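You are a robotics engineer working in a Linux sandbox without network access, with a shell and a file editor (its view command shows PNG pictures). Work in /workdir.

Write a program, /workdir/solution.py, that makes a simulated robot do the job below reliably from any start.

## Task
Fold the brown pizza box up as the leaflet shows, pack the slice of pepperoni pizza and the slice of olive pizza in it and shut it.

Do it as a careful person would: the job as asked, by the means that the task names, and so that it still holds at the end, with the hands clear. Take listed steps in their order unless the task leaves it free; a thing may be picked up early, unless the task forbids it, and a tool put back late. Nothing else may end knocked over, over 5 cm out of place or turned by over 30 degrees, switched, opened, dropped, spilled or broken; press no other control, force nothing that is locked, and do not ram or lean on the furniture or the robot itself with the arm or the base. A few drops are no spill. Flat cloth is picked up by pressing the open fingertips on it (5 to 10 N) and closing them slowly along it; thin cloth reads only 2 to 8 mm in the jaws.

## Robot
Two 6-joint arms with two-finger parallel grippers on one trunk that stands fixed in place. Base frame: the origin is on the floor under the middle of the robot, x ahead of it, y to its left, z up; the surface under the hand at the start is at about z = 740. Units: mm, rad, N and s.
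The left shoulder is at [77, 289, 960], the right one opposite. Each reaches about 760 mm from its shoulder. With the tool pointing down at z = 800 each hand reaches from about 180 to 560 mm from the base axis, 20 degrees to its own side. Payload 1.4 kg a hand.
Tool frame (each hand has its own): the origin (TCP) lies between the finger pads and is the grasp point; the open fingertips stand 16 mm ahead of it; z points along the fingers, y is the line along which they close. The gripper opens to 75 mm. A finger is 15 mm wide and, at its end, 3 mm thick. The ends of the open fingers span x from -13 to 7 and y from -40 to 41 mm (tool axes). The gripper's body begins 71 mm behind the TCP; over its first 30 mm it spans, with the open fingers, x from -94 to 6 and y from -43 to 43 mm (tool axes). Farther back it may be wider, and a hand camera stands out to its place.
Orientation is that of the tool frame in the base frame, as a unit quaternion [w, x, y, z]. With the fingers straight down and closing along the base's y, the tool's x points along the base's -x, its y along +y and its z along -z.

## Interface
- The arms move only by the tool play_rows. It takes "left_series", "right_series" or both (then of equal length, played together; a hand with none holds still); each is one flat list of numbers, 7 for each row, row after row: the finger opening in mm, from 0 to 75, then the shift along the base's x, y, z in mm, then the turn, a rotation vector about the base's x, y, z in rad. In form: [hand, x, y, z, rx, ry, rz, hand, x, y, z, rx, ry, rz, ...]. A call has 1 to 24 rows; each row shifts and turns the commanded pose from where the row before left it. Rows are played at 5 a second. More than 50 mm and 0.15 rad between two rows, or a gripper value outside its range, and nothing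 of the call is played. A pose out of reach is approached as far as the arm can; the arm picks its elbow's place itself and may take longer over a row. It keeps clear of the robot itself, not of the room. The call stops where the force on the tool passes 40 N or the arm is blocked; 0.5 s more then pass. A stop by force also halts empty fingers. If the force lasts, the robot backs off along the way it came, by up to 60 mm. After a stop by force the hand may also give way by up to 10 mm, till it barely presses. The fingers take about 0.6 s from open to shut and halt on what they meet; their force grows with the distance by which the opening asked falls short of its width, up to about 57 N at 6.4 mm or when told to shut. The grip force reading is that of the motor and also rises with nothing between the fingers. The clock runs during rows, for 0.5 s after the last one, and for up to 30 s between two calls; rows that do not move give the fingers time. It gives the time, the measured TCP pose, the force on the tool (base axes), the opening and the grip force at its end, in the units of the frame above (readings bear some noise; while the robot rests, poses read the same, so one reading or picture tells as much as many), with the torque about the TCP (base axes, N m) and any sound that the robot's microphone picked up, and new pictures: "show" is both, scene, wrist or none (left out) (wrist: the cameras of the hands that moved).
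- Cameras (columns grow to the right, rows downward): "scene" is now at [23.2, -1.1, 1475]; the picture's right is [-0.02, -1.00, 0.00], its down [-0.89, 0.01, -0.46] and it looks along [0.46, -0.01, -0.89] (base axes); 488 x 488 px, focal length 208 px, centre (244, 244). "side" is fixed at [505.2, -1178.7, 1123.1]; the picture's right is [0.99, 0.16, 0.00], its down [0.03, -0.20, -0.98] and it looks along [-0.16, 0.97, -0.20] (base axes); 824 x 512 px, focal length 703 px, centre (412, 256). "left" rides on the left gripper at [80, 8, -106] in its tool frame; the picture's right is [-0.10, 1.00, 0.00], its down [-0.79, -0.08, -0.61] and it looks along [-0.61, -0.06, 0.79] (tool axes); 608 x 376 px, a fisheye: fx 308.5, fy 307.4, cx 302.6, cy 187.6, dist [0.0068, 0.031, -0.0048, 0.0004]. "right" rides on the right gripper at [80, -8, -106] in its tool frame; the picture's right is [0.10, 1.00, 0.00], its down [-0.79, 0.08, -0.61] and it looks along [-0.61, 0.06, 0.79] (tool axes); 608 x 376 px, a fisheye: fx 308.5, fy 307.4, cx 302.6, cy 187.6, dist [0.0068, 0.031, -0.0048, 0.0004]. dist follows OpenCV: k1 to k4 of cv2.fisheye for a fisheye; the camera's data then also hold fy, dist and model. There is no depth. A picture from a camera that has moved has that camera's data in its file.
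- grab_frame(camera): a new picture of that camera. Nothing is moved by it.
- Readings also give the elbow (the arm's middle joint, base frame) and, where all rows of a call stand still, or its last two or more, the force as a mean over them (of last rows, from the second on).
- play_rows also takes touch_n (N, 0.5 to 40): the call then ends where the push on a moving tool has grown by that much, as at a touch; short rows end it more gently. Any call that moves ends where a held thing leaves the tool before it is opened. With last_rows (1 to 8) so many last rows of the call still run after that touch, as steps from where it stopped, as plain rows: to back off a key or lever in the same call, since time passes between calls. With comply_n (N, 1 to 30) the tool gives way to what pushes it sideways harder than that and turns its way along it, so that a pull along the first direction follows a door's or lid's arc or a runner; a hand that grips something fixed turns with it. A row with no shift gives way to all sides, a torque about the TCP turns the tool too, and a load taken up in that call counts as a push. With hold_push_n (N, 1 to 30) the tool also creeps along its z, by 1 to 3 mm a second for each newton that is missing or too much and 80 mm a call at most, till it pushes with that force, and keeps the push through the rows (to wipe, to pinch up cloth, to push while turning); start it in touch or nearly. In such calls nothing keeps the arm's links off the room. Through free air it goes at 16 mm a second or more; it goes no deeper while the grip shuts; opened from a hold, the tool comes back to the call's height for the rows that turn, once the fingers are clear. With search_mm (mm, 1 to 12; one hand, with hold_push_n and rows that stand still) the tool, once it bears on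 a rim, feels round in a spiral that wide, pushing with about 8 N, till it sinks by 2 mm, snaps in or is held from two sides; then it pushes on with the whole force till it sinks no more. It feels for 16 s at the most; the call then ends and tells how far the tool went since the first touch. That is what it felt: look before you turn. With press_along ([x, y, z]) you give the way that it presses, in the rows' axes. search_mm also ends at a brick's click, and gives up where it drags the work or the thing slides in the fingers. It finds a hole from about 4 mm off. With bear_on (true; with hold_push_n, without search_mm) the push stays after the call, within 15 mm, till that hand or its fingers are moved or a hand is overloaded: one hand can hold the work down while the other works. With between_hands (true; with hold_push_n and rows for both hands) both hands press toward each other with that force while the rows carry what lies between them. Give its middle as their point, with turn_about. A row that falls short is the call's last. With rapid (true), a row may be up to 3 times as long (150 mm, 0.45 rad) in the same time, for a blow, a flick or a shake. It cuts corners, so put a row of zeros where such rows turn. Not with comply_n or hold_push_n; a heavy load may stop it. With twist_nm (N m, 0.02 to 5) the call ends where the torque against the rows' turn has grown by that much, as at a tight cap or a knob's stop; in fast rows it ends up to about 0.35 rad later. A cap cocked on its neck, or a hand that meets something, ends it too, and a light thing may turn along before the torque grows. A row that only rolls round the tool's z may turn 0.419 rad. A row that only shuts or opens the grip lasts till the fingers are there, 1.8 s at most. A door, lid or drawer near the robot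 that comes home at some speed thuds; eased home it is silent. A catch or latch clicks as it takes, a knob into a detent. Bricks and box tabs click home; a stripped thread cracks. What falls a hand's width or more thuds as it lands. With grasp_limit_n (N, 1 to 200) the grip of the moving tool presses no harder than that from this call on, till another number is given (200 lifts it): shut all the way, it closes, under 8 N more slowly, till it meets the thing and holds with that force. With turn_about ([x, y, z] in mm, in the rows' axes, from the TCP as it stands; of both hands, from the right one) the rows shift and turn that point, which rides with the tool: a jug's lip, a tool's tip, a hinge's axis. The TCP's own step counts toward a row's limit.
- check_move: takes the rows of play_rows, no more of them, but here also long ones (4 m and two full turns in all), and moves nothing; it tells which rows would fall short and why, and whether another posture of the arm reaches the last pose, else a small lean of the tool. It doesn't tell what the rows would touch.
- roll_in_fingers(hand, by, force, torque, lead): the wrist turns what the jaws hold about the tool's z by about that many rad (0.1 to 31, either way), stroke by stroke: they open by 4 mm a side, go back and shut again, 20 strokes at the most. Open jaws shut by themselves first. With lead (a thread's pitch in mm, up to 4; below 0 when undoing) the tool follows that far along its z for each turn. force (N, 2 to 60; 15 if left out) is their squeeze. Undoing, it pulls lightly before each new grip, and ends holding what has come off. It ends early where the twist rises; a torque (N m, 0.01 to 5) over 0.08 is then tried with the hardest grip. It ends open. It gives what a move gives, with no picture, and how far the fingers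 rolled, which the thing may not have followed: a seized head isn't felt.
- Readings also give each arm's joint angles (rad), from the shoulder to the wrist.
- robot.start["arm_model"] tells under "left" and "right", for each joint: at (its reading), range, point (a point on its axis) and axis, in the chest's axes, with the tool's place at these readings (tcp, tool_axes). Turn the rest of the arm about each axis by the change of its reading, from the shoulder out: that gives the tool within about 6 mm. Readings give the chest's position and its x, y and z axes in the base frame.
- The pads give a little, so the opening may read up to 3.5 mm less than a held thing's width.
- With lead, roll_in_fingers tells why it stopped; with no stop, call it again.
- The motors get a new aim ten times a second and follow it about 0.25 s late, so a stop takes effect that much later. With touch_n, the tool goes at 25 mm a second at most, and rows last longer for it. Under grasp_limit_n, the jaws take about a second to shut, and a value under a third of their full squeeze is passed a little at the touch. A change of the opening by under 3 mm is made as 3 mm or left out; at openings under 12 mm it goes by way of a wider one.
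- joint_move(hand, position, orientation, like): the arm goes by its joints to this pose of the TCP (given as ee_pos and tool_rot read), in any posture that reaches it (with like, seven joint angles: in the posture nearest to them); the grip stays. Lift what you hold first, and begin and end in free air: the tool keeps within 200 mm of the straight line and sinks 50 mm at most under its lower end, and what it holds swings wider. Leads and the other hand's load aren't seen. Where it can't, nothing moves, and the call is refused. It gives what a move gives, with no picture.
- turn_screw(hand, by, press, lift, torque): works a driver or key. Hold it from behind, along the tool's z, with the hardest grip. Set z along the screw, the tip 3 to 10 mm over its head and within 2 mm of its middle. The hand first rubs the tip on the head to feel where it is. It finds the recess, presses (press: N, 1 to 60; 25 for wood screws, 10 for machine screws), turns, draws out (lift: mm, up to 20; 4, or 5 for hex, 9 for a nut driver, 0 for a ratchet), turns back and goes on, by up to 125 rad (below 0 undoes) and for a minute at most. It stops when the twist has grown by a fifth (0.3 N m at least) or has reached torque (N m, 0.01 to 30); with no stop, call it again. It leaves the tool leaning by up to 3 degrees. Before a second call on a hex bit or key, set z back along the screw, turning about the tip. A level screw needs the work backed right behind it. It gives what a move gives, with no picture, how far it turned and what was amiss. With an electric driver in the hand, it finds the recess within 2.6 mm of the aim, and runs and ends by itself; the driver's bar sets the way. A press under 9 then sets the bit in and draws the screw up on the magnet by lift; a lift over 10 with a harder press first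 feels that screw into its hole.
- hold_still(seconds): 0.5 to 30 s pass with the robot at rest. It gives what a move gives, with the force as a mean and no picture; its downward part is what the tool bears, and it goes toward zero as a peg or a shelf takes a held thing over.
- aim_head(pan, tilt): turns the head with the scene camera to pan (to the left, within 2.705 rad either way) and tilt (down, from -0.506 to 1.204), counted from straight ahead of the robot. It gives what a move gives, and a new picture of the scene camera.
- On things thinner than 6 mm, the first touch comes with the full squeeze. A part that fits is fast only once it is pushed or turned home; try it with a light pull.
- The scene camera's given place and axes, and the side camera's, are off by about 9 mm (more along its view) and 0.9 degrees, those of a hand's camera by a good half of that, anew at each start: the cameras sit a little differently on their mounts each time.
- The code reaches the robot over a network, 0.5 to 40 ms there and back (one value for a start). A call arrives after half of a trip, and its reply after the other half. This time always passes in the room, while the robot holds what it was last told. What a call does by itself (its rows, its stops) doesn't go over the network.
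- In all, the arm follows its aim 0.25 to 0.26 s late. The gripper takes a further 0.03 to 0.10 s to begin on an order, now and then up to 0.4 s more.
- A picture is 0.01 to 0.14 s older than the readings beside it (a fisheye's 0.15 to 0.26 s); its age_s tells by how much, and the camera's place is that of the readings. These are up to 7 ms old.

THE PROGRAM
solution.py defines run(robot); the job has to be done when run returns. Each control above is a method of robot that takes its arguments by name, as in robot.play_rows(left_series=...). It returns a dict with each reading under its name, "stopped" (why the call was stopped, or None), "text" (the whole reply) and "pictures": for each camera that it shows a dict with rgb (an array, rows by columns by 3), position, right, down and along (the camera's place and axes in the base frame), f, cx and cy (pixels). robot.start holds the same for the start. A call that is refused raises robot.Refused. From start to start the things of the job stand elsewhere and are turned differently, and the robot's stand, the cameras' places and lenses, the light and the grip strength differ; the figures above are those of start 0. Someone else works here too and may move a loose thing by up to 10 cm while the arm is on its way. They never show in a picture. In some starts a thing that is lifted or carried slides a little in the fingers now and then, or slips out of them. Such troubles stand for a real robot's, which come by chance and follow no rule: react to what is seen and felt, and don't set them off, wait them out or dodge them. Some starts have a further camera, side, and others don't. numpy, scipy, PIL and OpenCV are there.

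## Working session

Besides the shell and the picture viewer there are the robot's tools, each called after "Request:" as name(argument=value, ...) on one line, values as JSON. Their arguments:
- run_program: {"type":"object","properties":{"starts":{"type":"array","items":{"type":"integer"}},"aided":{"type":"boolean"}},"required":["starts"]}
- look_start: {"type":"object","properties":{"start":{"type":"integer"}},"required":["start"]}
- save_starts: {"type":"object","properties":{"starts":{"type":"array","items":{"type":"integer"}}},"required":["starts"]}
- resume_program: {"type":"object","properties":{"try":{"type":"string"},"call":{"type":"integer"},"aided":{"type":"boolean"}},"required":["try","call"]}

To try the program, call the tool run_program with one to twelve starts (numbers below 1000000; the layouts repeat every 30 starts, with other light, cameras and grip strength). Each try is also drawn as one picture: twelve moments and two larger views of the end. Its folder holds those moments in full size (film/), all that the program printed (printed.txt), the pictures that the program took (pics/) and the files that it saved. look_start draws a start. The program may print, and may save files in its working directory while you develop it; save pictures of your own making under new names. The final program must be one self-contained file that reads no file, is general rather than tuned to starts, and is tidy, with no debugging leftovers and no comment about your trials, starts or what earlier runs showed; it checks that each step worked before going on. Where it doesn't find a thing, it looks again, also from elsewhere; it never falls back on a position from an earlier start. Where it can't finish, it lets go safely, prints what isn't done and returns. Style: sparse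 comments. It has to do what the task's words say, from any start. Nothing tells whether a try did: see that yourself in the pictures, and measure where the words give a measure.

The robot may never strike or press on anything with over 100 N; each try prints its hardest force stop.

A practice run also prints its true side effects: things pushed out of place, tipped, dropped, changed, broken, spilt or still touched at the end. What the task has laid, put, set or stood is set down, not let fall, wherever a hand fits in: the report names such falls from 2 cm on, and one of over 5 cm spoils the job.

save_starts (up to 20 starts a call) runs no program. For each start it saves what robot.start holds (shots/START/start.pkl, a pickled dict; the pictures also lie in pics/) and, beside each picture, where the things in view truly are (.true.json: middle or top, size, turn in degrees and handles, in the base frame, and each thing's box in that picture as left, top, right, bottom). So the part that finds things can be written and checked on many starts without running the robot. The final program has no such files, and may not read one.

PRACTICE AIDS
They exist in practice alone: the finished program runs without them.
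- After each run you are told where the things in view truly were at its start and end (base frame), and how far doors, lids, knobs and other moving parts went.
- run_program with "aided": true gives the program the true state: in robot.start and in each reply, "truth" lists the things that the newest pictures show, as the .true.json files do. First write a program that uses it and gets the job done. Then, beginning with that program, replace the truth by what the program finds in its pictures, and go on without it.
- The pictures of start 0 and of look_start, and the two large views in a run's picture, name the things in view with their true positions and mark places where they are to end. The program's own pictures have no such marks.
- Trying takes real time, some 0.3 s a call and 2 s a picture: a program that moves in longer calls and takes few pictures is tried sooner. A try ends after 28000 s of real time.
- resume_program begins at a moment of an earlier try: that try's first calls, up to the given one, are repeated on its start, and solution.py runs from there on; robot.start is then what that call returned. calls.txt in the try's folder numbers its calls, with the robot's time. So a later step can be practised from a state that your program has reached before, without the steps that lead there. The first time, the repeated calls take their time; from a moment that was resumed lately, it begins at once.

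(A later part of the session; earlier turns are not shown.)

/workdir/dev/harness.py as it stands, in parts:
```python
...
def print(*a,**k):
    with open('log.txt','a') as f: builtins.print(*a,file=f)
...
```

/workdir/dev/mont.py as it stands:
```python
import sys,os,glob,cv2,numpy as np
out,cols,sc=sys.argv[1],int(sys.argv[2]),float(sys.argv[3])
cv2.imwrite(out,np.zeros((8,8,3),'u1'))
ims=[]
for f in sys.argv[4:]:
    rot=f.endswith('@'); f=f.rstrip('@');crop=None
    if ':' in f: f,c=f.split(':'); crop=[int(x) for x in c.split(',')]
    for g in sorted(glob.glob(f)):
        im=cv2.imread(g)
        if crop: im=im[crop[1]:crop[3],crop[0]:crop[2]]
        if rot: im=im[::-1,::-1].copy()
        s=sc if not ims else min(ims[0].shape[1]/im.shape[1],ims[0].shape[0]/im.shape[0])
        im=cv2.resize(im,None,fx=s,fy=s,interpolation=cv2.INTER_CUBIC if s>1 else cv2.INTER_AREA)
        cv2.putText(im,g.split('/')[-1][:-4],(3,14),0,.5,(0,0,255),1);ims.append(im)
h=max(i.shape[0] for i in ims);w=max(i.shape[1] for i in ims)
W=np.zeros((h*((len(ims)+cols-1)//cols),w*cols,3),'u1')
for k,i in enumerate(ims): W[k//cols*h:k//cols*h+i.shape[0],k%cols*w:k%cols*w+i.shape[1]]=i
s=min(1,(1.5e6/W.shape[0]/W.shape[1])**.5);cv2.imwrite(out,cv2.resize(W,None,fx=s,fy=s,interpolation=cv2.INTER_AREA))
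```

```bash
cd /workdir && ls runs/117_start235 && grep -n "MOVED\|^STEP" runs/117_start235/log.txt | cut -c1-200 | head -30
```

```text
calls.txt
ck1.key
ck1.pkl
ck10.key
ck10.pkl
ck11.key
ck11.pkl
ck12.key
ck12.pkl
ck13.key
ck13.pkl
ck14.key
ck14.pkl
ck15.key
ck15.pkl
ck2.key
ck2.pkl
ck3.key
ck3.pkl
ck4.key
ck4.pkl
ck5.key
ck5.pkl
ck6.key
ck6.pkl
ck7.5_439.key
ck7.5_439.pkl
ck7.key
ck7.pkl
ck8.key
ck8.pkl
ck9.key
ck9.pkl
film
film.png
log.txt
pics
printed.txt
solution.py
v
1:STEP 0 call 0 0s cpu0 find the things
38:STEP 1 call 46 0s cpu10 raise the side walls
204:STEP 2 call 210 0s cpu19 make room for the front wall
220:STEP 3 call 224 0s cpu26 fold the front ears in
221:! 226 MOVED board [ 373.6 -223.5    0.5] [ 387.  -257.7    0.3]
258:STEP 4 call 259 0s cpu31 fold the front ears in
297:STEP 5 call 296 0s cpu40 fold the back ears in
316:STEP 6 call 314 0s cpu42 fold the back ears in
351:STEP 7 call 347 0s cpu47 roll the front wall over
452:STEP 8 call 448 0s cpu53 press its tabs home
465:STEP 9 call 461 986s cpu54 keep the back ears in
471:STEP 10 call 465 0s cpu55 raise the lid's wings
508:STEP 11 call 501 0s cpu56 raise the lid's wings
545:STEP 12 call 537 0s cpu59 raise the lid's flap
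575:STEP 13 call 566 0s cpu60 raise the back wall
600:STEP 14 call 590 0s cpu63 pack the slices
759:STEP 15 call 726 0s cpu75 shut the lid
```

```bash
cd /workdir && sed -n 1,330p src/g_job.py
```

```text
KINDS = "pepperoni", "olive"
SLICE_RIM = np.vstack([np.linspace((0, -49.5, 0), (side * 31.4, 44.4, 0), 12) for side in (1, -1)]
                      + [grid(range(-20, 21, 10), [49], [0])])
SLICE_WEIGHT = vec(0, 17, 0)
SIDES, FRONT_EARS, BACK_EARS, WINGS = (
    [(name, 1), (name, -1)] for name in ("side", "front ear", "back ear", "wing"))
FRONT = "front", "top", "inner"
ROLLED = dict.fromkeys((*FRONT, *SIDES, *FRONT_EARS), (90, 0))
UNROLLED = [{**dict(zip(FRONT, folds)), **dict.fromkeys(SIDES, (76, 3)),
             **dict.fromkeys(FRONT_EARS, (86, 7))}
            for folds in ([(46, 9), (45, 12), (52, 12)], [(45, 9), (38, 12), (5, 8)],
                          [(38, 10), (4, 5), (2, 3)], [(0, 0)] * 3)]
SHUT = {"back": (88, 1), "lid": (94, 3), "flap": (85, 0), **dict.fromkeys(WINGS, (93, 0))}
OPEN = [{"back": (back, 8), "lid": (lid, 8), "flap": (flap, 9)} for back, lid, flap in (
    (52, 55, 28), (52, 55, 58), (38, 42, 50), (42, 22, 58), (42, 2, 58), (18, 0, 58))]


def room_in_box(places):
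    """How far slices at these places in the box keep from where the wings and the flap go."""
    return (vec(79, 80) - np.abs(placed(places, SLICE_RIM)[..., :2] - vec(0, 2))).min((-1, -2))


def fingers_fit(place):
    """Whether the open fingers find room beside a slice at that place in the box."""
    return np.abs(placed(place, grid((-42, 42), (-10, 30), [0]))[:, :2]).max() < 84


def free_berths(taken):
    """The best place in the box for each turn of a slice, beside one that is or will be there."""
    berths = []
    for angle in rad(np.arange(0, 360, 30)):
        places = grid(*[np.arange(-48, 49, 6)] * 2, [angle])
        opposite = places * vec(-1, -1, 1) + np.pi * Z
        others = placed(opposite if taken is None else taken[None], SLICE_RIM)
        between = norm(placed(places, SLICE_RIM)[:, :, None] - others[:, None], axis=-1).min((1, 2))
        room = np.minimum(room_in_box(places), between - 11)
        berths.append((places[room.argmax()], room.max()))
    return [(place, room) for place, room in berths if room > 1]


class Job(Rig):
    """The steps of the job; each looks first, acts, and tells whether it has worked."""

    def __init__(self, robot):
        super().__init__(robot)
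        self.planner, self.lowered = Planner(self), False
        self.walls, self.laid, self.slices, self.board, self.leaflet = [], set(), {}, None, None

    def track(self, view, hinges=(), held=False):
        return self.box.locate(view, hinges, held) > 0.3

    def still_picture(self, arm):
        arm.wait(2)
        self.play()
        return self.picture(arm.side)

    def box_picture(self, arm):
        """A hand's picture, in which other things of the card's colour are marked, too."""
        view = self.still_picture(arm)
        board = grid((-82, 0, 82), range(-132, 133, 66), (0, 22))
        view.paint(view.free, placed(self.board, board), 0)
        if arm.load:
            (p, r), grip = arm.pose(), arm.load[0]
            rim = np.vstack([SLICE_RIM * vec(1.3, 1.2, 1) + height * Z for height in (-8, 24)])
            view.paint(view.free, p + (rim - grip.p) @ grip.r @ r.T, 0)
        return view

    def glance(self, arm, *hinges, held=False):
        return self.track(self.box_picture(arm), hinges, held)

    def look(self, arm, *hinges):
        """Check on the box; where the picture shows too little of it, also from elsewhere."""
        before, posture, opening = self.box.place, arm.q_plan, arm.opening
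        if not self.glance(arm, *hinges):
            self.inspect(arm, within(before, arm.pose()[0]) * vec(0.7, 0.7, 0) + 20 * Z, *hinges)
        if apart(before, self.box.place) > 40:
            raise Failed("the box has moved")
        if arm.q_plan is not posture:
            arm.grip(opening)
            self.travel(arm, posture)

    def viewpoint(self, arm, spot, place=None, unlike=(), distances=(110, 160)):
        """Bring a hand's camera over a spot, in a posture near the present one or unlike some."""
        ways = Viewer.ways(spot, distances)
        marks, q = self.planner.rate(arm, ways, self.box.place if place is None else place)
        marks += np.minimum(self.room(arm, q[:, 0]), 0) * 3
        if len(unlike):
            marks += 12 * np.min([norm((q[:, 0] - old) * vec(1, 1, 1, 1, 2, 0.6), axis=1)
                                  for old in unlike], 0)
        else:
            marks -= 3 * norm(q[:, 0] - arm.q, axis=1)
        if marks.max() < -60:
            raise OutOfReach(f"the {arm.side} camera can't get near")
        self.visit(arm, ways[marks.argmax()].pose, place)

    def inspect(self, arm, spot, *hinges):
        tried = []
        for _ in range(3):
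            if arm.load:
                arm.shift(40 * Z, step=14)
            else:
                self.viewpoint(arm, spot, unlike=tried)
            if self.glance(arm, *hinges):
                return
            tried.append(arm.q)
        raise Failed("the box can't be made out")

    def turned_out(self, arm, hoped, *feared):
        """Look whether the box has the folds hoped for."""
        tried = []
        self.box.loosen(3)
        for _ in range(4):
            self.viewpoint(arm, vec(0, -40, 35), unlike=tried)
            state = self.box.recognise(self.box_picture(arm), (hoped, *feared), len(tried) < 2)
            if state:
                return state is hoped
            tried.append(arm.q)
        raise Failed("the box can't be made out")

    def hand_for(self, place):
        return min(self.arms.values(), key=lambda arm: norm(arm.chain.foot[:2] - place[:2]))

    def overview(self):
        """A scene picture with the arms out of the way, and the box's place in it."""
        for arm in self.arms.values():
            self.park(arm)
        for pan, tilt in ((0.4, 1.1), (-0.4, 1.1), (0, 0.9), (0, 1.1)):
            scene = self.picture("scene")
            place, mark = find_box(scene, self.box.folds)
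            if mark > 0.33:
                return scene, vec(*place[:2], wrap(place[2]))
            with suppress(self.robot.Refused, AttributeError):
                self.robot.aim_head(pan=pan, tilt=tilt)
        raise Failed("the box isn't in sight")

    def find_again(self):
        self.box.loosen(8)
        arm = self.hand_for(self.box.place)
        try:
            self.park(self.other(arm))
            self.inspect(arm, 20 * Z)
        except Failed:
            scene, place = self.overview()
            if abs(wrap(place[2] - self.box.place[2])) > 1:
                place = self.box.place
            self.box.x[:3] = slide_to_fit(scene, place, self.box.folds, (), 126)
            self.box.loosen(15)
            self.inspect(self.hand_for(self.box.place), 20 * Z)

    def survey(self):
        """Find the things, and learn each arm's errors from how its camera sees the flat blank."""
        self.box = Tracker(self.arms)
        scene, first = self.overview()
        self.box.x[:3] = first
        self.box.update(scene, first)
        self.note_surroundings([scene])
        views = []
        for arm in sorted(self.arms.values(), key=lambda arm: -arm.sign * first[1]):
            tried = []
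            spots = sorted(grid([0], (-110, -30, 50, 130, 210), [0]),
                           key=lambda spot: norm(placed(first, spot[None]) - arm.chain.foot))
            for spot in (spots[0], spots[3], spots[1], spots[2], spots[0], spots[1]):
                with suppress(OutOfReach):
                    self.viewpoint(arm, spot, unlike=tried,
                                   distances=(90, 140) if tried else (190,))
                    view = self.box_picture(arm)
                    self.box.see_fingertips(view)
                    views += [view] * self.box.calibrate(view, 48 if tried else 98)
                    tried.append(arm.q)
            self.park(arm)
        scene, last = self.overview()
        self.note_surroundings([scene, *views])
        return len(views) > 6 and apart(last, self.box.place) < 12

    def note_surroundings(self, views):
        self.board, self.leaflet = None, None
        self.check_surroundings(views)
        self.edge = find_table_edge(views[0], self.box.place)

    def check_surroundings(self, views):
        self.board = find_board(views[0], self.box.frames(), self.board)[0]
        self.leaflet = find_leaflet(views, self.leaflet)[0]
        self.things = [leaflet_block(self.leaflet), *board_blocks(self.board)]

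    def prepare(self, *roles, enough=-7, **options):
        """Choose the hands and ways for a step, and first slide the box to where they reach."""
        self.check_surroundings([self.picture("scene")])
        for _ in range(4):
            _, arms, ways, carry = self.planner.choose(roles, self.walls, enough, **options)
            if not arms:
                break
            if not carry:
                self.park(self.other(arms[-1]))
                return *arms, *ways
            self.carry(*carry)
            enough -= 8
        raise OutOfReach("the hands find no room")

    def carry(self, arm, way, path):
        self.park(self.other(arm))
        if self.walls:
            height = 29 if self.slices else 14
            rest = self.pinch(arm, way, way.wall, height)
            hold = way.pose(height + 2)
        else:
            self.visit(arm, way.pose(72))
            self.look(arm)
            self.move(arm, way.pose(12), step=12)
            self.move(arm, way.pose(2, -8 * Z), rows=7)
            ahead = unit(vec(*(path[-1] - path[0])[:2], 0)) @ turn(Z, path[0, 2])
            hold = way.pose(2, 2.5 * ahead - 8 * Z)
        for place in path[1:]:
            self.move(arm, hold, place, step=10)
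        self.settle(arm, 3)
        self.box.x[:3] = path[-1]
        self.box.loosen(5 if self.walls else 20)
        arm.withdraw(62, max(arm.opening, 45))
        if self.walls:
            self.box.expect(way.wall, rest, 5)
        if not self.glance(arm):
            self.find_again()

    def pinch(self, arm, way, wall, height, held=False):
        self.visit(arm, way.pose(72, 45, wall=wall, aside=6))
        if held:
            self.glance(arm, held=True)
        else:
            self.look(arm)
        aside = 0 if wall == "front" else 24 * np.cos(rad(self.box.angle(wall)))
        self.move(arm, way.pose(66, 45, wall=wall, aside=aside))
        self.settle(arm, 2.5)
        self.move(arm, way.pose(height, 45, wall=wall, aside=aside / 2), step=10)
        self.settle(arm)
        self.move(arm, way.pose(height, wall=wall), rows=5)
        self.clench(arm, 8)
        arm.wait(2)
        self.play(grasp_limit_n=30)
        rest = self.box.angle(wall)
        self.box.loosen(4)
        self.box.expect(wall, 88, 3)
        return rest

    def crease(self, hinge, length, top, enough):
        arm, way = self.prepare(Creaser.ways(hinge))
        self.visit(arm, way.pose(0, 75, 22, 75))
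        angles = []
        for _ in range(9):
            views = way.views()
            marks, _ = self.planner.rate(arm, views, self.box.place)
            self.move(arm, views[marks.argmax()].pose, step=15)
            self.look(arm, *{hinge} - self.box.fixed)
            angle = self.box.angle(hinge)
            if angle > enough:
                return True
            in_vain = sum(angle < earlier + 1.5 for earlier in angles)
            if in_vain > 2:
                raise Failed("the crease doesn't take")
            if self.planner.rate(arm, [way], self.box.place)[0][0] < -30 - way.cost:
                break
            angles.append(angle)
            firm = in_vain == 1 and angle < 5
            angle *= angle > (20 if in_vain else 12)
            reached = self.stroke(arm, way, length, angle, top, firm)
            self.box.expect(hinge, 0.58 * (reached - 16), 12)
            self.box.loosen(4)
        return False

    def stroke(self, arm, way, length, angle, top, firm):
        """Roll the panel up by its gripped edge or, once it is steep, sweep it over."""
        def put(*where, rows=1, step=30, **forces):
            self.move(arm, way.pose(*where, **forces), rows=rows, step=step)

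        out, up = length * upward(angle)[1:]
        back, start, lean = min(70 - out, 44 if top < 160 else 48), 5.5 if angle < 4 else 1, 0
        put(start, 75, back, 62)
        put(start, 75, back, 16, step=10)
        self.settle(arm)
        put(start, 75, back, 7, step=6)
        put(start, 75, back, 5 if angle < 4 else 3, press=18, share=0, rows=3)
        width, reached = back + out, angle
        if angle < 30:
            for i, opening in enumerate(np.arange(72, width - 17, -3)):
                put(start * max(0.4, 1 - i / 11), max(opening, width - 2), back - min(i + 1, 2),
                    opening=opening, press=18, share=0, rows=1 + (opening < width + 4))
            self.play(grasp_limit_n=9)
            width, back = arm.width, np.clip(arm.width + 1 - out, back - 10, back + 5)
        elif angle < 45:
            put(0, width, back, press=23, rows=3)
            self.play(grasp_limit_n=9)
        if angle < 45:
            harder = firm * np.clip(27 - arm.force[2], 0, 12)
            put(0, width, back, opening=width - 9, press=23 + harder, pull=2 + harder / 4,
                rows=1 + 5 * firm)
            arm.wait(3)
            while lean < 31 and reached < 100:
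                reached += 3
                _, x, z = back * Y + length * upward(reached)
                width = np.sqrt(max(x * x + z * z - up * up, 100))
                lean = deg(np.arctan2(z, x) - np.arctan2(up, width))
                extra = np.interp(lean, [14, 28], [harder, 0])
                put(-lean, width - 1, back, opening=width - 8 - harder / 3, press=23 + extra,
                    roll=min(270, lean * 15), pull=3 + extra / 4, rows=1 + (firm and lean < 14))
            self.play(grasp_limit_n=float(16 + harder / 3) if angle < 20 else 11)
        if reached - lean > 36 and back > 33:
            top = top if back > 43 else min(top, 132)
            for reached in (*np.arange(reached + 8, top, 8), top):
                reach = min(0.62 * length, 0.545 * back / np.sin(rad(max(reached, 92) - 33)))
                touch = back * Y + reach * upward(reached)
                _, x, z = touch - 2 * upward(reached + 90) - CARD / 2 * Z
                over = reached > 115
                lean = min(33, lean + 8, deg(np.arctan2(z, x)) if over else 33)
                width = max((np.hypot(x, z) - 2) * over,
                            (back * Y + length * upward(reached)) @ upward(lean))
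                put(-lean, min(width, 75), back, press=np.interp(reached, [130, 170], [23, 18]),
                    roll=np.interp(reached, [100, 160], [250, -60]), pull=3)
            arm.wait(2)
            self.play(grasp_limit_n=14)
            put(-lean, arm.width, back, press=11, rows=2)
            put(-25, back + 5, back, press=13, roll=100, rows=6)
            put(-12, 72, back, press=12, rows=3)
        arm.line(opening=75, rows=3)
        arm.withdraw(22)
        put(0, 75, back, 66, step=15)
        return reached

    def hold_down(self, arm, way):
        self.visit(arm, way.pose(60))
        self.clench(arm)
        self.move(arm, way.pose(16), step=15)
        self.move(arm, way.pose(5), step=5)
```

```bash
cd /workdir && sed -n 200,226p runs/117_start235/log.txt | cut -c1-230; cat src/f_plan.py; cat runs/117_start235/printed.txt | tail -20; ls runs/117_start235/pics | grep scene | head -30 | tr '\n' ' '
```

```text
    208 crease:2103 l[-80. 31. 66.] lag[-1.2 -0.9 -1.4] w75.0 g0.0 F[ 1. -0. 0.] | s-=76 fe-=-1 be-=-1 388 116 742 -26.0 0
    209 travel:1232 l[-104. 0. 73.] lag[1.1 0.7 0.2] w75.0 g0.1 F[ 1. 1. -1.] |  388 116 742 -26.0 0
    210 crease:2109 l[-143. 1. 73.] lag[-2.6 -1.1 0.1] w75.0 g0.1 F[ 1. -0. -0.] |  388 116 742 -26.0 0
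  L211 l ok0.79 e[-3.2 -0.4  0.3] s-=76+1 
STEP 2 call 210 0s cpu19 make room for the front wall
  carry l ('side', -1) [385.8 124.6 -24.5] [437.6  76.7  16.7]
    213 travel:1232 l[-120. 14. 76.] lag[ 28.9 -13.2 -3.6] w45.0 g0.0 F[-0. -0. 0.] |  388 116 742 -26.0 0
    214 travel:1232 l[-94. 0. 72.] lag[2.4 0.1 0.9] w45.0 g0.0 F[-1. 1. -1.] |  388 116 742 -26.0 0
    215 pinch:2086 l[-93. 0. 72.] lag[1.5 0.1 0.9] w45.0 g0.1 F[-1. 1. 0.] |  388 116 742 -26.0 0
  L216 l ok0.81 e[-3.6 -1.4  0.3] 
    217 pinch:2089 l[-93. 0. 67.] lag[-0.2 -0.2 -0.6] w45.0 g0.1 F[0. 2. 0.] |  388 116 742 -26.0 0
    218 pinch:2091 l[-91. 0. 14.] lag[ 1.3 -0.2 -0.2] w45.0 g0.1 F[ 0. -0. 1.] |  388 116 742 -26.0 0
    219 clench:1217 l[-87. 2. 14.] lag[ 0.5 -1.5 -0.4] w11.1 g0.3 F[-1. -0. 0.] |  391 115 742 -25.0 0
    220 clench:1217 l[-84. 1. 15.] lag[-2.5 -1.2 -0.7] w2.4 g29.1 F[-1. -0. 1.] | s-=90 388 116 742 -25.0 0
    221 pinch:2095 l[-84. 1. 15.] lag[-2.5 -1.2 -0.7] w2.4 g29.2 F[-1. 0. 0.] |  388 116 742 -25.0 0
    222 carry:2072 l[ -5. -77. 16.] lag[ 6.2 -1.4 0. ] w2.4 g28.7 F[-3. 1. 1.] |  432 72 743 14.0 1
    223 carry:2072 l[ -2. -77. 16.] lag[ 2.9 -0.7 0.2] w2.4 g29.5 F[-2. 1. 1.] |  434 70 743 15.0 1
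    224 carry:2078 l[-86. -3. 80.] lag[-0.5 3.6 -1.7] w45.3 g0.0 F[ 0. 0. -1.] | s-=76 434 70 742 15.0 0
  L225 l ok0.77 e[ 0.6 -1.9  0.2] 
  plan [435.6  76.9  16.4] r:Rolleroff-22.0,fli0.0,pit5.0,cos2.0 l:SideHolderalo30.0,fli180.0,lea40.0,cos3.0 6s
STEP 3 call 224 0s cpu26 fold the front ears in
! 226 MOVED board [ 373.6 -223.5    0.5] [ 387.  -257.7    0.3]
  carry l ('side', 1) [435.6  76.9  16.4] [373.9  94.   -7. ]
    227 travel:1232 l[97. 36. 67.] lag[-5.2 -2.4 5.1] w45.3 g0.2 F[ 0. -1. 0.] |  434 70 742 15.0 0
    228 pinch:2086 l[95. 37. 65.] lag[-3.5 -4. 7.1] w45.3 g0.0 F[ 1. -1. 0.] |  434 70 742 15.0 0
  L229 l ok0.80 e[-0.1 -0.9  0.2] 
    230 pinch:2089 l[91. 40. 52.] lag[ 1.5 -4.7 14. ] w45.3 g0.1 F[ 1. -1. 1.] |  434 70 742 15.0 0
def worth(margin):
    """How good it is to have so many millimetres to spare."""
    return np.where(margin > -5, -np.maximum(20 - margin, 0) ** 2 / 16, -np.inf)


def stacked(ways):
    """The key poses of several ways as arrays: ways by keys."""
    keys = [way.keys() for way in ways]
    return [np.array([[getattr(pose, name) for pose in row] for row in keys], float)
            for name in ("p", "r", "opening", "push")]


def spun(places):
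    return Rotation.from_rotvec(places[:, 2:] * Z).as_matrix()


class Planner:
    """Chooses which hand does what, in which way, and where the box has to lie for it."""

    def __init__(self, rig):
        self.rig, self.caution, self.kept_free = rig, 0, []

    def margins(self, arm, keys, places, cards=()):
        """The room that each way leaves at each place, and its planned and told joint angles."""
        p, r, opening, push = keys
        spin = spun(places)[:, None, None]
        origin = np.c_[places[:, :2], np.full(len(places), TABLE + CARD / 2)][:, None, None]
        p = origin + (spin @ p[..., None])[..., 0]
        q, room = arm.solve(p, spin @ r)
        edge, outward = self.rig.edge
        on_table = np.where(push[..., 2] < -3, (edge - p) @ outward - opening / 2, 1e3)
        margin, told = np.minimum(room * 150, on_table).min(-1), q.copy()
        at, way = np.nonzero(margin > -5)
        if len(at):
            chain, radii, spin, tips = arm.chain, Chain.RADII, spin[at, 0], 0 if cards else 4
            push = push[way].reshape(len(at), -1, 2, 3) @ spin.swapaxes(-1, -2)
            push = push.reshape(len(at), -1, 6)
            aims = told[at, way] = q[at, way] + chain.torques(q[at, way], push) / STIFFNESS
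            true, aimed = arm.balls(q[at, way], opening[way]), chain.balls(aims, opening[way])
            margin[at, way] = np.minimum(margin[at, way], np.min([
                (np.minimum(aims - chain.low, chain.high - aims).min(-1) - 0.04) * 150,
                gap(aimed[..., :-6, :], radii[:-6], TRUNK) - 10 - self.caution / 2,
                (gap(true[..., tips:, :], radii[tips:], self.rig.things) - 3) * 1.5,
                gap(true[..., 4:, :], radii[4:], [TOP]) * 3,
                gap((true[..., 4:, :] - origin[at]) @ spin, radii[4:], cards) * 3], (0, 2)))
        return margin, q, told

    def card_points(self):
        frames = list(panel_frames(None, self.rig.box.folds).values())
        return np.array([frames[i][0] + frames[i][1] @ spot
                         for i, spot in zip(SAMPLES[0][::3], SAMPLES[1][::3])])

    def footing(self, places):
        """How far the box keeps from other things and from the table's edge at each place."""
        points, (edge, outward) = self.card_points(), self.rig.edge
        room = [gap(placed(places, points), 0, self.rig.things + self.kept_free) - 11,
                (edge - placed(places, np.zeros((1, 3)))[..., 0, :]) @ outward - 90]
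        if (points[:, 2] > 20).any():
            room.append(placed(places, points[points[:, 2] > 20])[..., 0].min(-1) - 180)
        return np.min(room, 0)

    def pair(self, arms, keys, costs, found):
        """The best two ways that keep clear of each other: their worth and numbers."""
        picks, true, told = [], [], []
        for arm, key, cost, (margin, q, aims) in zip(arms, keys, costs, found):
            order = np.argsort(cost - worth(margin))[:(margin > -5).sum()]
            pick = np.r_[order[:12], order[12::len(order) // 24 + 1]]
            picks.append(pick)
            true.append(arm.balls(q[pick], key[2][pick]))
            told.append(arm.chain.balls(aims[pick], key[2][pick]))
        apart = np.minimum(gap_between(told[0][:, None], told[1]) - 12 - self.caution,
                           gap_between(true[0][:, None], true[1]) - 4).min(-1)
        margin = np.minimum(apart, np.minimum.outer(found[0][0][picks[0]], found[1][0][picks[1]]))
        value = worth(margin) - np.add.outer(costs[0][picks[0]], costs[1][picks[1]])
        i, j = np.unravel_index(value.argmax(), value.shape)
        return value[i, j], (picks[0][i], picks[1][j])

    def choose(self, roles, walls=None, enough=-7, teams=None, moving=None):
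        """The worth, arms and ways of a step, and the carry (or None) that has to come first."""
        rig, here = self.rig, self.rig.box.place
        teams = teams or [(rig.left, rig.right)[:len(roles)], (rig.right, rig.left)[:len(roles)]]
        keys = [stacked(ways) for ways in roles]
        costs = [np.array([way.cost for way in ways]) for ways in roles]
        costs = [cost - cost.min() + rig.random.random(len(cost)) * self.caution / 3
                 for cost in costs]
        frames = panel_frames(None, rig.box.folds)
        resting = [name for name in frames if moving not in carried_by(name)]
        cards = card_blocks({name: frames[name] for name in resting})
        best, hopeful = (-np.inf, None, None, None), []

        def consider(places, tolls):
            nonlocal best
            for arms in teams:
                found, bound = [], -tolls
                for arm, key, cost in zip(arms, keys, costs):
                    if bound.max() > best[0]:
                        found.append(self.margins(arm, key, places, cards))
                        bound = np.minimum(bound, (worth(found[-1][0]) - cost).max(1) - tolls)
                for i in np.argsort(-bound)[:10]:
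                    if bound[i] <= best[0]:
                        break
                    hopeful.append(places[i])
                    if len(roles) == 1:
                        value, picks = bound[i], [(worth(found[0][0][i]) - costs[0]).argmax()]
                    else:
                        value, picks = self.pair(arms, keys, costs,
                                                 [[v[i] for v in f] for f in found])
                        value -= tolls[i]
                    if value > best[0]:
                        carry = self.carry(places[i], walls) if tolls[i] else None
                        if carry or not tolls[i]:
                            best = value, arms, [ways[k] for ways, k in zip(roles, picks)], carry

        def search(places, spread):
            spread = vec(*spread, 0.09 * bool(walls))
            places = places + rig.random.uniform(-1, 1, places.shape) * spread
            places = places[self.footing(places) > 0]
            tolls = 5 + norm((places - here) * vec(1, 1, 150), axis=1) / 40
            for part in np.array_split(np.argsort(tolls), len(places) // 60 + 1):
                if len(part) and enough / 2 - tolls[part[0]] > best[0]:
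                    consider(places[part], tolls[part])

        consider(here[None], np.zeros(1))
        overhang = 80 + (here - rig.edge[0]) @ rig.edge[1]
        in_the_way = -4 * gap(placed(here, self.card_points()), 0, self.kept_free)
        best = best[0] - max(0, overhang, in_the_way), *best[1:]
        if best[0] < enough and walls is not None:
            middle = here[2] * (abs(here[2]) > 1)
            turns = rad(np.arange(-60, 61, 10)) + middle if walls else [here[2]]
            search(grid(np.arange(280, 560, 20), np.arange(-200, 420, 25), turns), (10, 12))
            if best[0] < 2 * enough - 8 and hopeful:
                search(np.resize(hopeful, (400, 3)), (15, 20))
        return best

    def rate(self, arm, ways, place):
        """The worth of each way at one place, and its joint angles."""
        margin, q, _ = self.margins(arm, stacked(ways), place[None])
        return worth(margin[0]) - [way.cost for way in ways], q[0]

    def passage(self, arm, pose, start, end):
        """Where a thing that is held level in that pose is best turned on its way: early."""
        last = pose.at(end)
        spins = arm.pose(np.linspace(arm.q_plan, arm.solve(last.p, last.r)[0], 9))[1] @ pose.r.T
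        angles = np.unwrap(np.arctan2(spins[:, 1, 0], spins[:, 0, 0]))
        whole = vec(*(end - start)[:2], angles[-1] - angles[0])
        options = grid(np.arange(0, 0.9, 0.2), (1, 0.7, 0.4, 0.1), range(-80, 81, 40))
        vias = start + whole * options[:, [0, 0, 1]] + options[:, 2:] * unit(cross(whole, Z))
        paths = np.r_[np.linspace(start, vias, 7), np.linspace(vias, start + whole, 7)]
        margin = self.margins(arm, stacked([pose]), paths.reshape(-1, 3))[0].reshape(len(paths), -1)
        via = vias[(worth(margin.min(0)) - np.abs(options - Y) @ vec(5, 8, 0.1)).argmax()]
        if margin.min(0).max() <= -5:
            raise Failed("there is no way to carry the slice")
        return np.linspace(start, via, 4)[1:]

    def carry(self, goal, walls):
        """An arm, a grip on a wall and a row of places that slide the box to a goal."""
        here, share = self.rig.box.place, np.linspace(0, 1, 9)[:, None]
        bows = np.r_[np.zeros((1, 3)), self.rig.random.normal(0, 1, (30, 3)) * vec(40, 40, 0.15)]
        bows = bows[np.argsort(norm(bows * vec(1, 1, 150), axis=1))]
        paths = here + (goal - here) * share + bows[:, None] * np.sin(np.pi * share)
        room = self.footing(paths)
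        ways = Pincher.ways(walls) if walls else Dragger.ways()
        keys, cost = stacked(ways), np.array([way.cost for way in ways])
        for path in paths[(room >= min(room[0, 0], 0) - 2).all(1)][:2]:
            marks = np.array([worth(self.margins(arm, keys, path[::2])[0].min(0)) - cost
                              for arm in self.rig.arms.values()])
            side, way = np.unravel_index(marks.argmax(), marks.shape)
            if marks.max() > -25:
                return list(self.rig.arms.values())[side], ways[way], path
        return None
000_scene.json 000_scene.png 004_scene.json 004_scene.png 061_scene.json 061_scene.png 062_scene.json 062_scene.png 144_scene.json 144_scene.png 159_scene.json 159_scene.png 245_scene.json 245_scene.png 250_scene.json 250_scene.png 265_scene.json 265_scene.png 302_scene.json 302_scene.png 341_scene.json 341_scene.png 360_scene.json 360_scene.png 394_scene.json 394_scene.png 498_scene.json 498_scene.png 515_scene.json 515_scene.png 
```

```bash
cd /workdir && sed -n 1,140p src/c_find.py; cat dev/ev.py | head -40; grep -n "MOVED" dev/harness.py
```

```text
BOARD = vec(70, 120, 12)
SHEET = vec(135, 210, 265)
SLICE_TOP, CRUST_TOP, SLICE_LENGTH, SLICE_TAPER = 13.8, 18.0, 99.0, rad(18.5)
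TOPPINGS = np.array([[0, -9, 0], [-11.6, 17, 0], [10.7, 14.5, 0]])
UPTURNED = "upturned"
LEVEL = np.eye(3)
# How a slice lies: its place, the height of its underside there, and its tilt or squash.
Lie = namedtuple("Lie", "place floor shape", defaults=[LEVEL])
TOPPING_RADII = {"pepperoni": (0, 9.5), "olive": (2.4, 6.3)}


def grid(*axes):
    return np.stack(np.meshgrid(*axes, indexing="ij"), -1).reshape(-1, len(axes)).astype(float)


def placed(places, points):
    """Points of a thing in the base frame, for stacked places (x, y, turn) on the table."""
    x, y, angle = (np.asarray(places)[..., i, None] for i in range(3))
    c, s, (u, v, w) = np.cos(angle), np.sin(angle), points.T
    return np.stack([x + c * u - s * v, y + s * u + c * v, TABLE + w + 0 * x], -1)


def within(frame, place):
    """A place as seen from another one."""
    return (place - frame) @ turn(Z, frame[2])


def apart(a, b):
    return np.hypot(norm((a - b)[..., :2], axis=-1), 150 * wrap((a - b)[..., 2]))


def best_place(score, seeds, spread, known=None):
    """Climb from the best seeds to the highest score; a known place stays unless clearly beaten."""
    random = np.random.default_rng(0)
    marks = np.concatenate([score(part) for part in np.array_split(seeds, len(seeds) // 1000 + 1)])
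    places = seeds[np.argsort(-marks)[:16]]
    for share in 0.62 ** np.arange(8):
        strays = np.r_[np.zeros((1, 3)), random.normal(0, share, (40, 3)) * spread]
        tried = places[:, None] + strays
        marks = score(tried)
        keep = np.argsort(-marks.max(1))[:len(places) * 2 // 3 + 1]
        places = tried[keep, marks[keep].argmax(1)]
    if known is not None and marks.max() < max(score(known) + 0.3, 0.55):
        return known, score(known)
    return places[0], marks.max()


def contrast(view, image, inner, outer):
    """A score of places: how much more the image holds at the inner points than at the outer."""
    def mean(places, points):
        return view.pick(image, placed(places, points)).mean(-1)

    return lambda places: (mean(places, inner) - mean(places, outer)) / 2


def find_box(view, folds):
    shadow = np.zeros((200, 200), "u1")
    for name, (p, r) in panel_frames(None, folds).items():
        corners = p + PANELS[name][3] @ r.T
        cv2.fillPoly(shadow, [np.int32(np.round(corners[:, :2] / 5 + 100))], 1)
    depth = cv2.blur(shadow.astype("f4"), (11, 11))
    inner, outer = (np.c_[np.argwhere(band)[::13, ::-1] * 5.0 - 500, np.zeros(-(-band.sum() // 13))]
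                    for band in ((shadow > 0) & (depth < 0.99), (shadow == 0) & (depth > 0.01)))
    seeds = grid(np.arange(175, 700, 30), np.arange(-500, 550, 30), rad(np.arange(-180, 180, 10)))
    return best_place(contrast(view, view.brown, inner, outer), seeds, vec(12, 12, 0.07))


def find_board(view, frames, known=None):
    brown = view.brown.copy()
    for name, (p, r) in frames.items():
        view.paint(brown, p + PANELS[name][3] @ r.T, 0)
    spots = grid(np.arange(-77, 78, 14), np.arange(-127.5, 128, 15), BOARD[2:])
    depth = (BOARD - np.abs(spots))[:, :2].min(1)
    score = contrast(view, brown, spots[(depth > 0) & (depth < 25)], spots[depth < 0])
    seeds = grid(np.arange(175, 800, 25), np.arange(-550, 550, 25), rad(np.arange(0, 180, 18)))
    return best_place(score, seeds, vec(10, 10, 0.12), known)


def find_leaflet(views, known=None):
    """The middle of the foot of the white sheet that leans beyond the work."""
    rim = np.array([[t, side, 0, side] for t in np.linspace(0.05, 0.9, 7) for side in (-1, 1)]
                   + [[0, t, -1, 0] for t in np.linspace(-0.95, 0.95, 16)]
                   + [[1, t, 1, 0] for t in np.linspace(-0.9, 0.9, 6)])
    plane = np.array([SHEET * vec(1, 0, 1), SHEET * Y])
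    spots, out = rim[:, :2] @ plane, rim[:, 2:] @ unit(plane)
    whites = [np.where(view.free & (view.brown < 0), np.log(view.smooth.min(2) + 10), np.nan)
              for view in views]

    def score(places):
        total = 0
        for view, white in zip(views, whites):
            for width in (5, 14):
                inner, outer = (view.pick(white, placed(places, spots + side * width * out), np.nan)
                                for side in (-1, 1))
                total += np.nan_to_num(np.clip((inner - outer) / 0.2, -0.3, 1)).mean(-1) / 2
        return total

    seeds = grid(np.arange(400, 900, 20), np.arange(-400, 600, 40), rad(np.arange(-48, 49, 6)))
    return best_place(score, seeds, vec(10, 20, 0.05), known)


def board_blocks(place):
    """The board, and the food that lies within its rim."""
    return [block(vec(*place[:2], TABLE), turn(Z, place[2]), -size, size)
            for size in (BOARD, BOARD + vec(-14, -22, CRUST_TOP))]


def finger_block(place):
    """The room that the fingers need round a slice."""
    return block(vec(*place[:2], TABLE), turn(Z, place[2]), (-54, -52, -150), (54, 56, 150))


def leaflet_block(place):
    r = turn(Z, place[2]) @ turn(Y, np.arctan2(SHEET[0], SHEET[2]))
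    return block(vec(*place[:2], TABLE), r, (-6, -SHEET[1] - 15, 0), (150, SHEET[1] + 15, 305))


def find_table_edge(view, place):
    """A point on the table's near edge, or where the trunk hides the table, and its normal."""
    light, middle = np.log(view.smooth[..., 2] + 20), vec(*place[:2], TABLE)
    plain = cv2.erode(view.free * (view.brown < 0.9), np.ones((5, 5), "u1"))
    reach, found = np.arange(50, max(place[0] - 170, 60), 1.5), []
    for angle in rad(np.arange(-4, 4.1, 0.25)):
        normal = turn(Z, angle) @ -X
        lines = (middle + reach[:, None, None] * normal
                 + np.linspace(place[1] - 500, place[1] + 330, 150)[:, None] * cross(Z, normal))
        pixels, seen = view.pixel(lines), view.pick(plain, lines) > 0
        across = 1.5 * unit(view.pixel(lines + normal) - pixels)
        before, step, after = np.abs(np.diff(
            [cv2.blur(sample(light, pixels + by * across), (5, 1)) for by in (-3, -1, 1, 3)],
            axis=0))
        share = (seen & (step > before + after / 2 + 0.03)).sum(1) / (seen.sum(1) + 15)
        found += [(far - 80 * mark, far, angle) for far, mark in zip(reach, share) if mark > 0.5]
        if angle == 0:
            found.append(
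                (np.inf, reach[view.pick(view.free, lines).sum(1) > 15].max(initial=50), 0))
    _, far, angle = min(found)
    normal = turn(Z, angle) @ -X
    return middle + far * normal, normal

"""Offline access to recorded pictures."""
import os;os.environ['OMP_NUM_THREADS']=os.environ['OPENBLAS_NUM_THREADS']='1'
exec(open('/workdir/dev/ld.py').read())
cv2.setNumThreads(1)
def short(n): return n if isinstance(n,str) else ''.join(w[0] for w in n[0].split())+('+' if n[1]>0 else '-')
class Fake:
    class Refused(Exception): pass
    def play_rows(s,**k): return {}
    def grab_frame(s,camera): return {'pictures':{camera:s.pic}}
_J={}
def job_of(run):
    if run not in _J:
        f=Fake();f.start=pickle.load(open(sorted(glob.glob(run+'/ck*.pkl') or glob.glob('/workdir/runs/*'+run[run.rindex('_'):]+'/ck*.pkl'))[0],'rb'))[2];_J[run]=Job(f)
    return _J[run]
def load(path):
    if not path.endswith('pkl'):
        a,b,c=path.split(':');path=f'/workdir/runs/{int(a):03d}_start{b}/v/{int(c):04d}.pkl'
    rec=pickle.load(open(path,'rb'));job=job_of(path[:path.index('/v/')])
    rec['id']=':'.join(str(int(v)) for v in re.findall(r'(\d+)_start(\d+)/v/(\d+)',path)[0])
    job.robot.pic=dict(rec['pic'],rgb=cv2.imread(path[:-4]+'_'+rec['cam']+'.jpg')[...,::-1].copy())
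    job.box.adopt(rec['x'].copy(),rec['cov'].copy())
    for k,(q,d,w) in rec['arms'].items(): a=job.arms[k];a.q=a.q_plan=q;a.drift=d;a.width=w
    job.board=rec.get('board')
    if job.board is None:
        run=path[:path.index('/v/')];job.board=pickle.load(open(sorted(glob.glob(run+'/ck*.pkl') or glob.glob('/workdir/runs/*'+run[run.rindex('_'):]+'/ck*.pkl'))[0],'rb'))[4][0]['board']
    job.box.fixed=rec.get('fixed',set());job.still_picture=lambda a:job.picture(a.side)
    return job,job.picture('scene') if rec['cam']=='scene' else job.box_picture(job.arms[rec['cam']]),rec
def draw(view,frames,col=(0,255,0),im=None,k=1):
    im=cv2.resize(view.rgb,None,fx=k,fy=k,interpolation=cv2.INTER_CUBIC) if im is None else im
    for j,(name,(p,r)) in enumerate(frames.items()):
        o=p+PANELS[name][3]@r.T
        for a,b in zip(o,np.roll(o,-1,0)):
            P=a+(b-a)*np.linspace(0,1,int(norm(b-a)/3)+2)[:,None];h=cast(frames,view.p,unit(P-view.p));h[:,j]=np.inf
            for u in view.pixel(P[h.min(1)>norm(P-view.p,axis=1)-2]):
                if view.inside(u,0): u=((u+.5)*k).astype(int);im[u[1]:u[1]+2,u[0]:u[0]+2]=col
    return im
def label(im,t):
    cv2.putText(im,t,(4,16),0,.55,(0,0,0),3);cv2.putText(im,t,(4,16),0,.55,(255,255,0),1);return im
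def paths(pat='06[1-4]*'): return sorted(glob.glob(f'/workdir/runs/{pat}/v/*.pkl'))
def ck(run,i):
125:            if a is not None and a is not b: print('!',s.robot.n,'MOVED',n,a,b)
```

```bash
cd /workdir && python3 dev/mont.py /tmp/m.png 3 1 runs/117_start235/pics/062_scene.png runs/117_start235/pics/245_scene.png runs/117_start235/pics/250_scene.png; python3 -c "
from PIL import Image; print(Image.open('/tmp/m.png').size)"
```

```text
(1464, 488)
```

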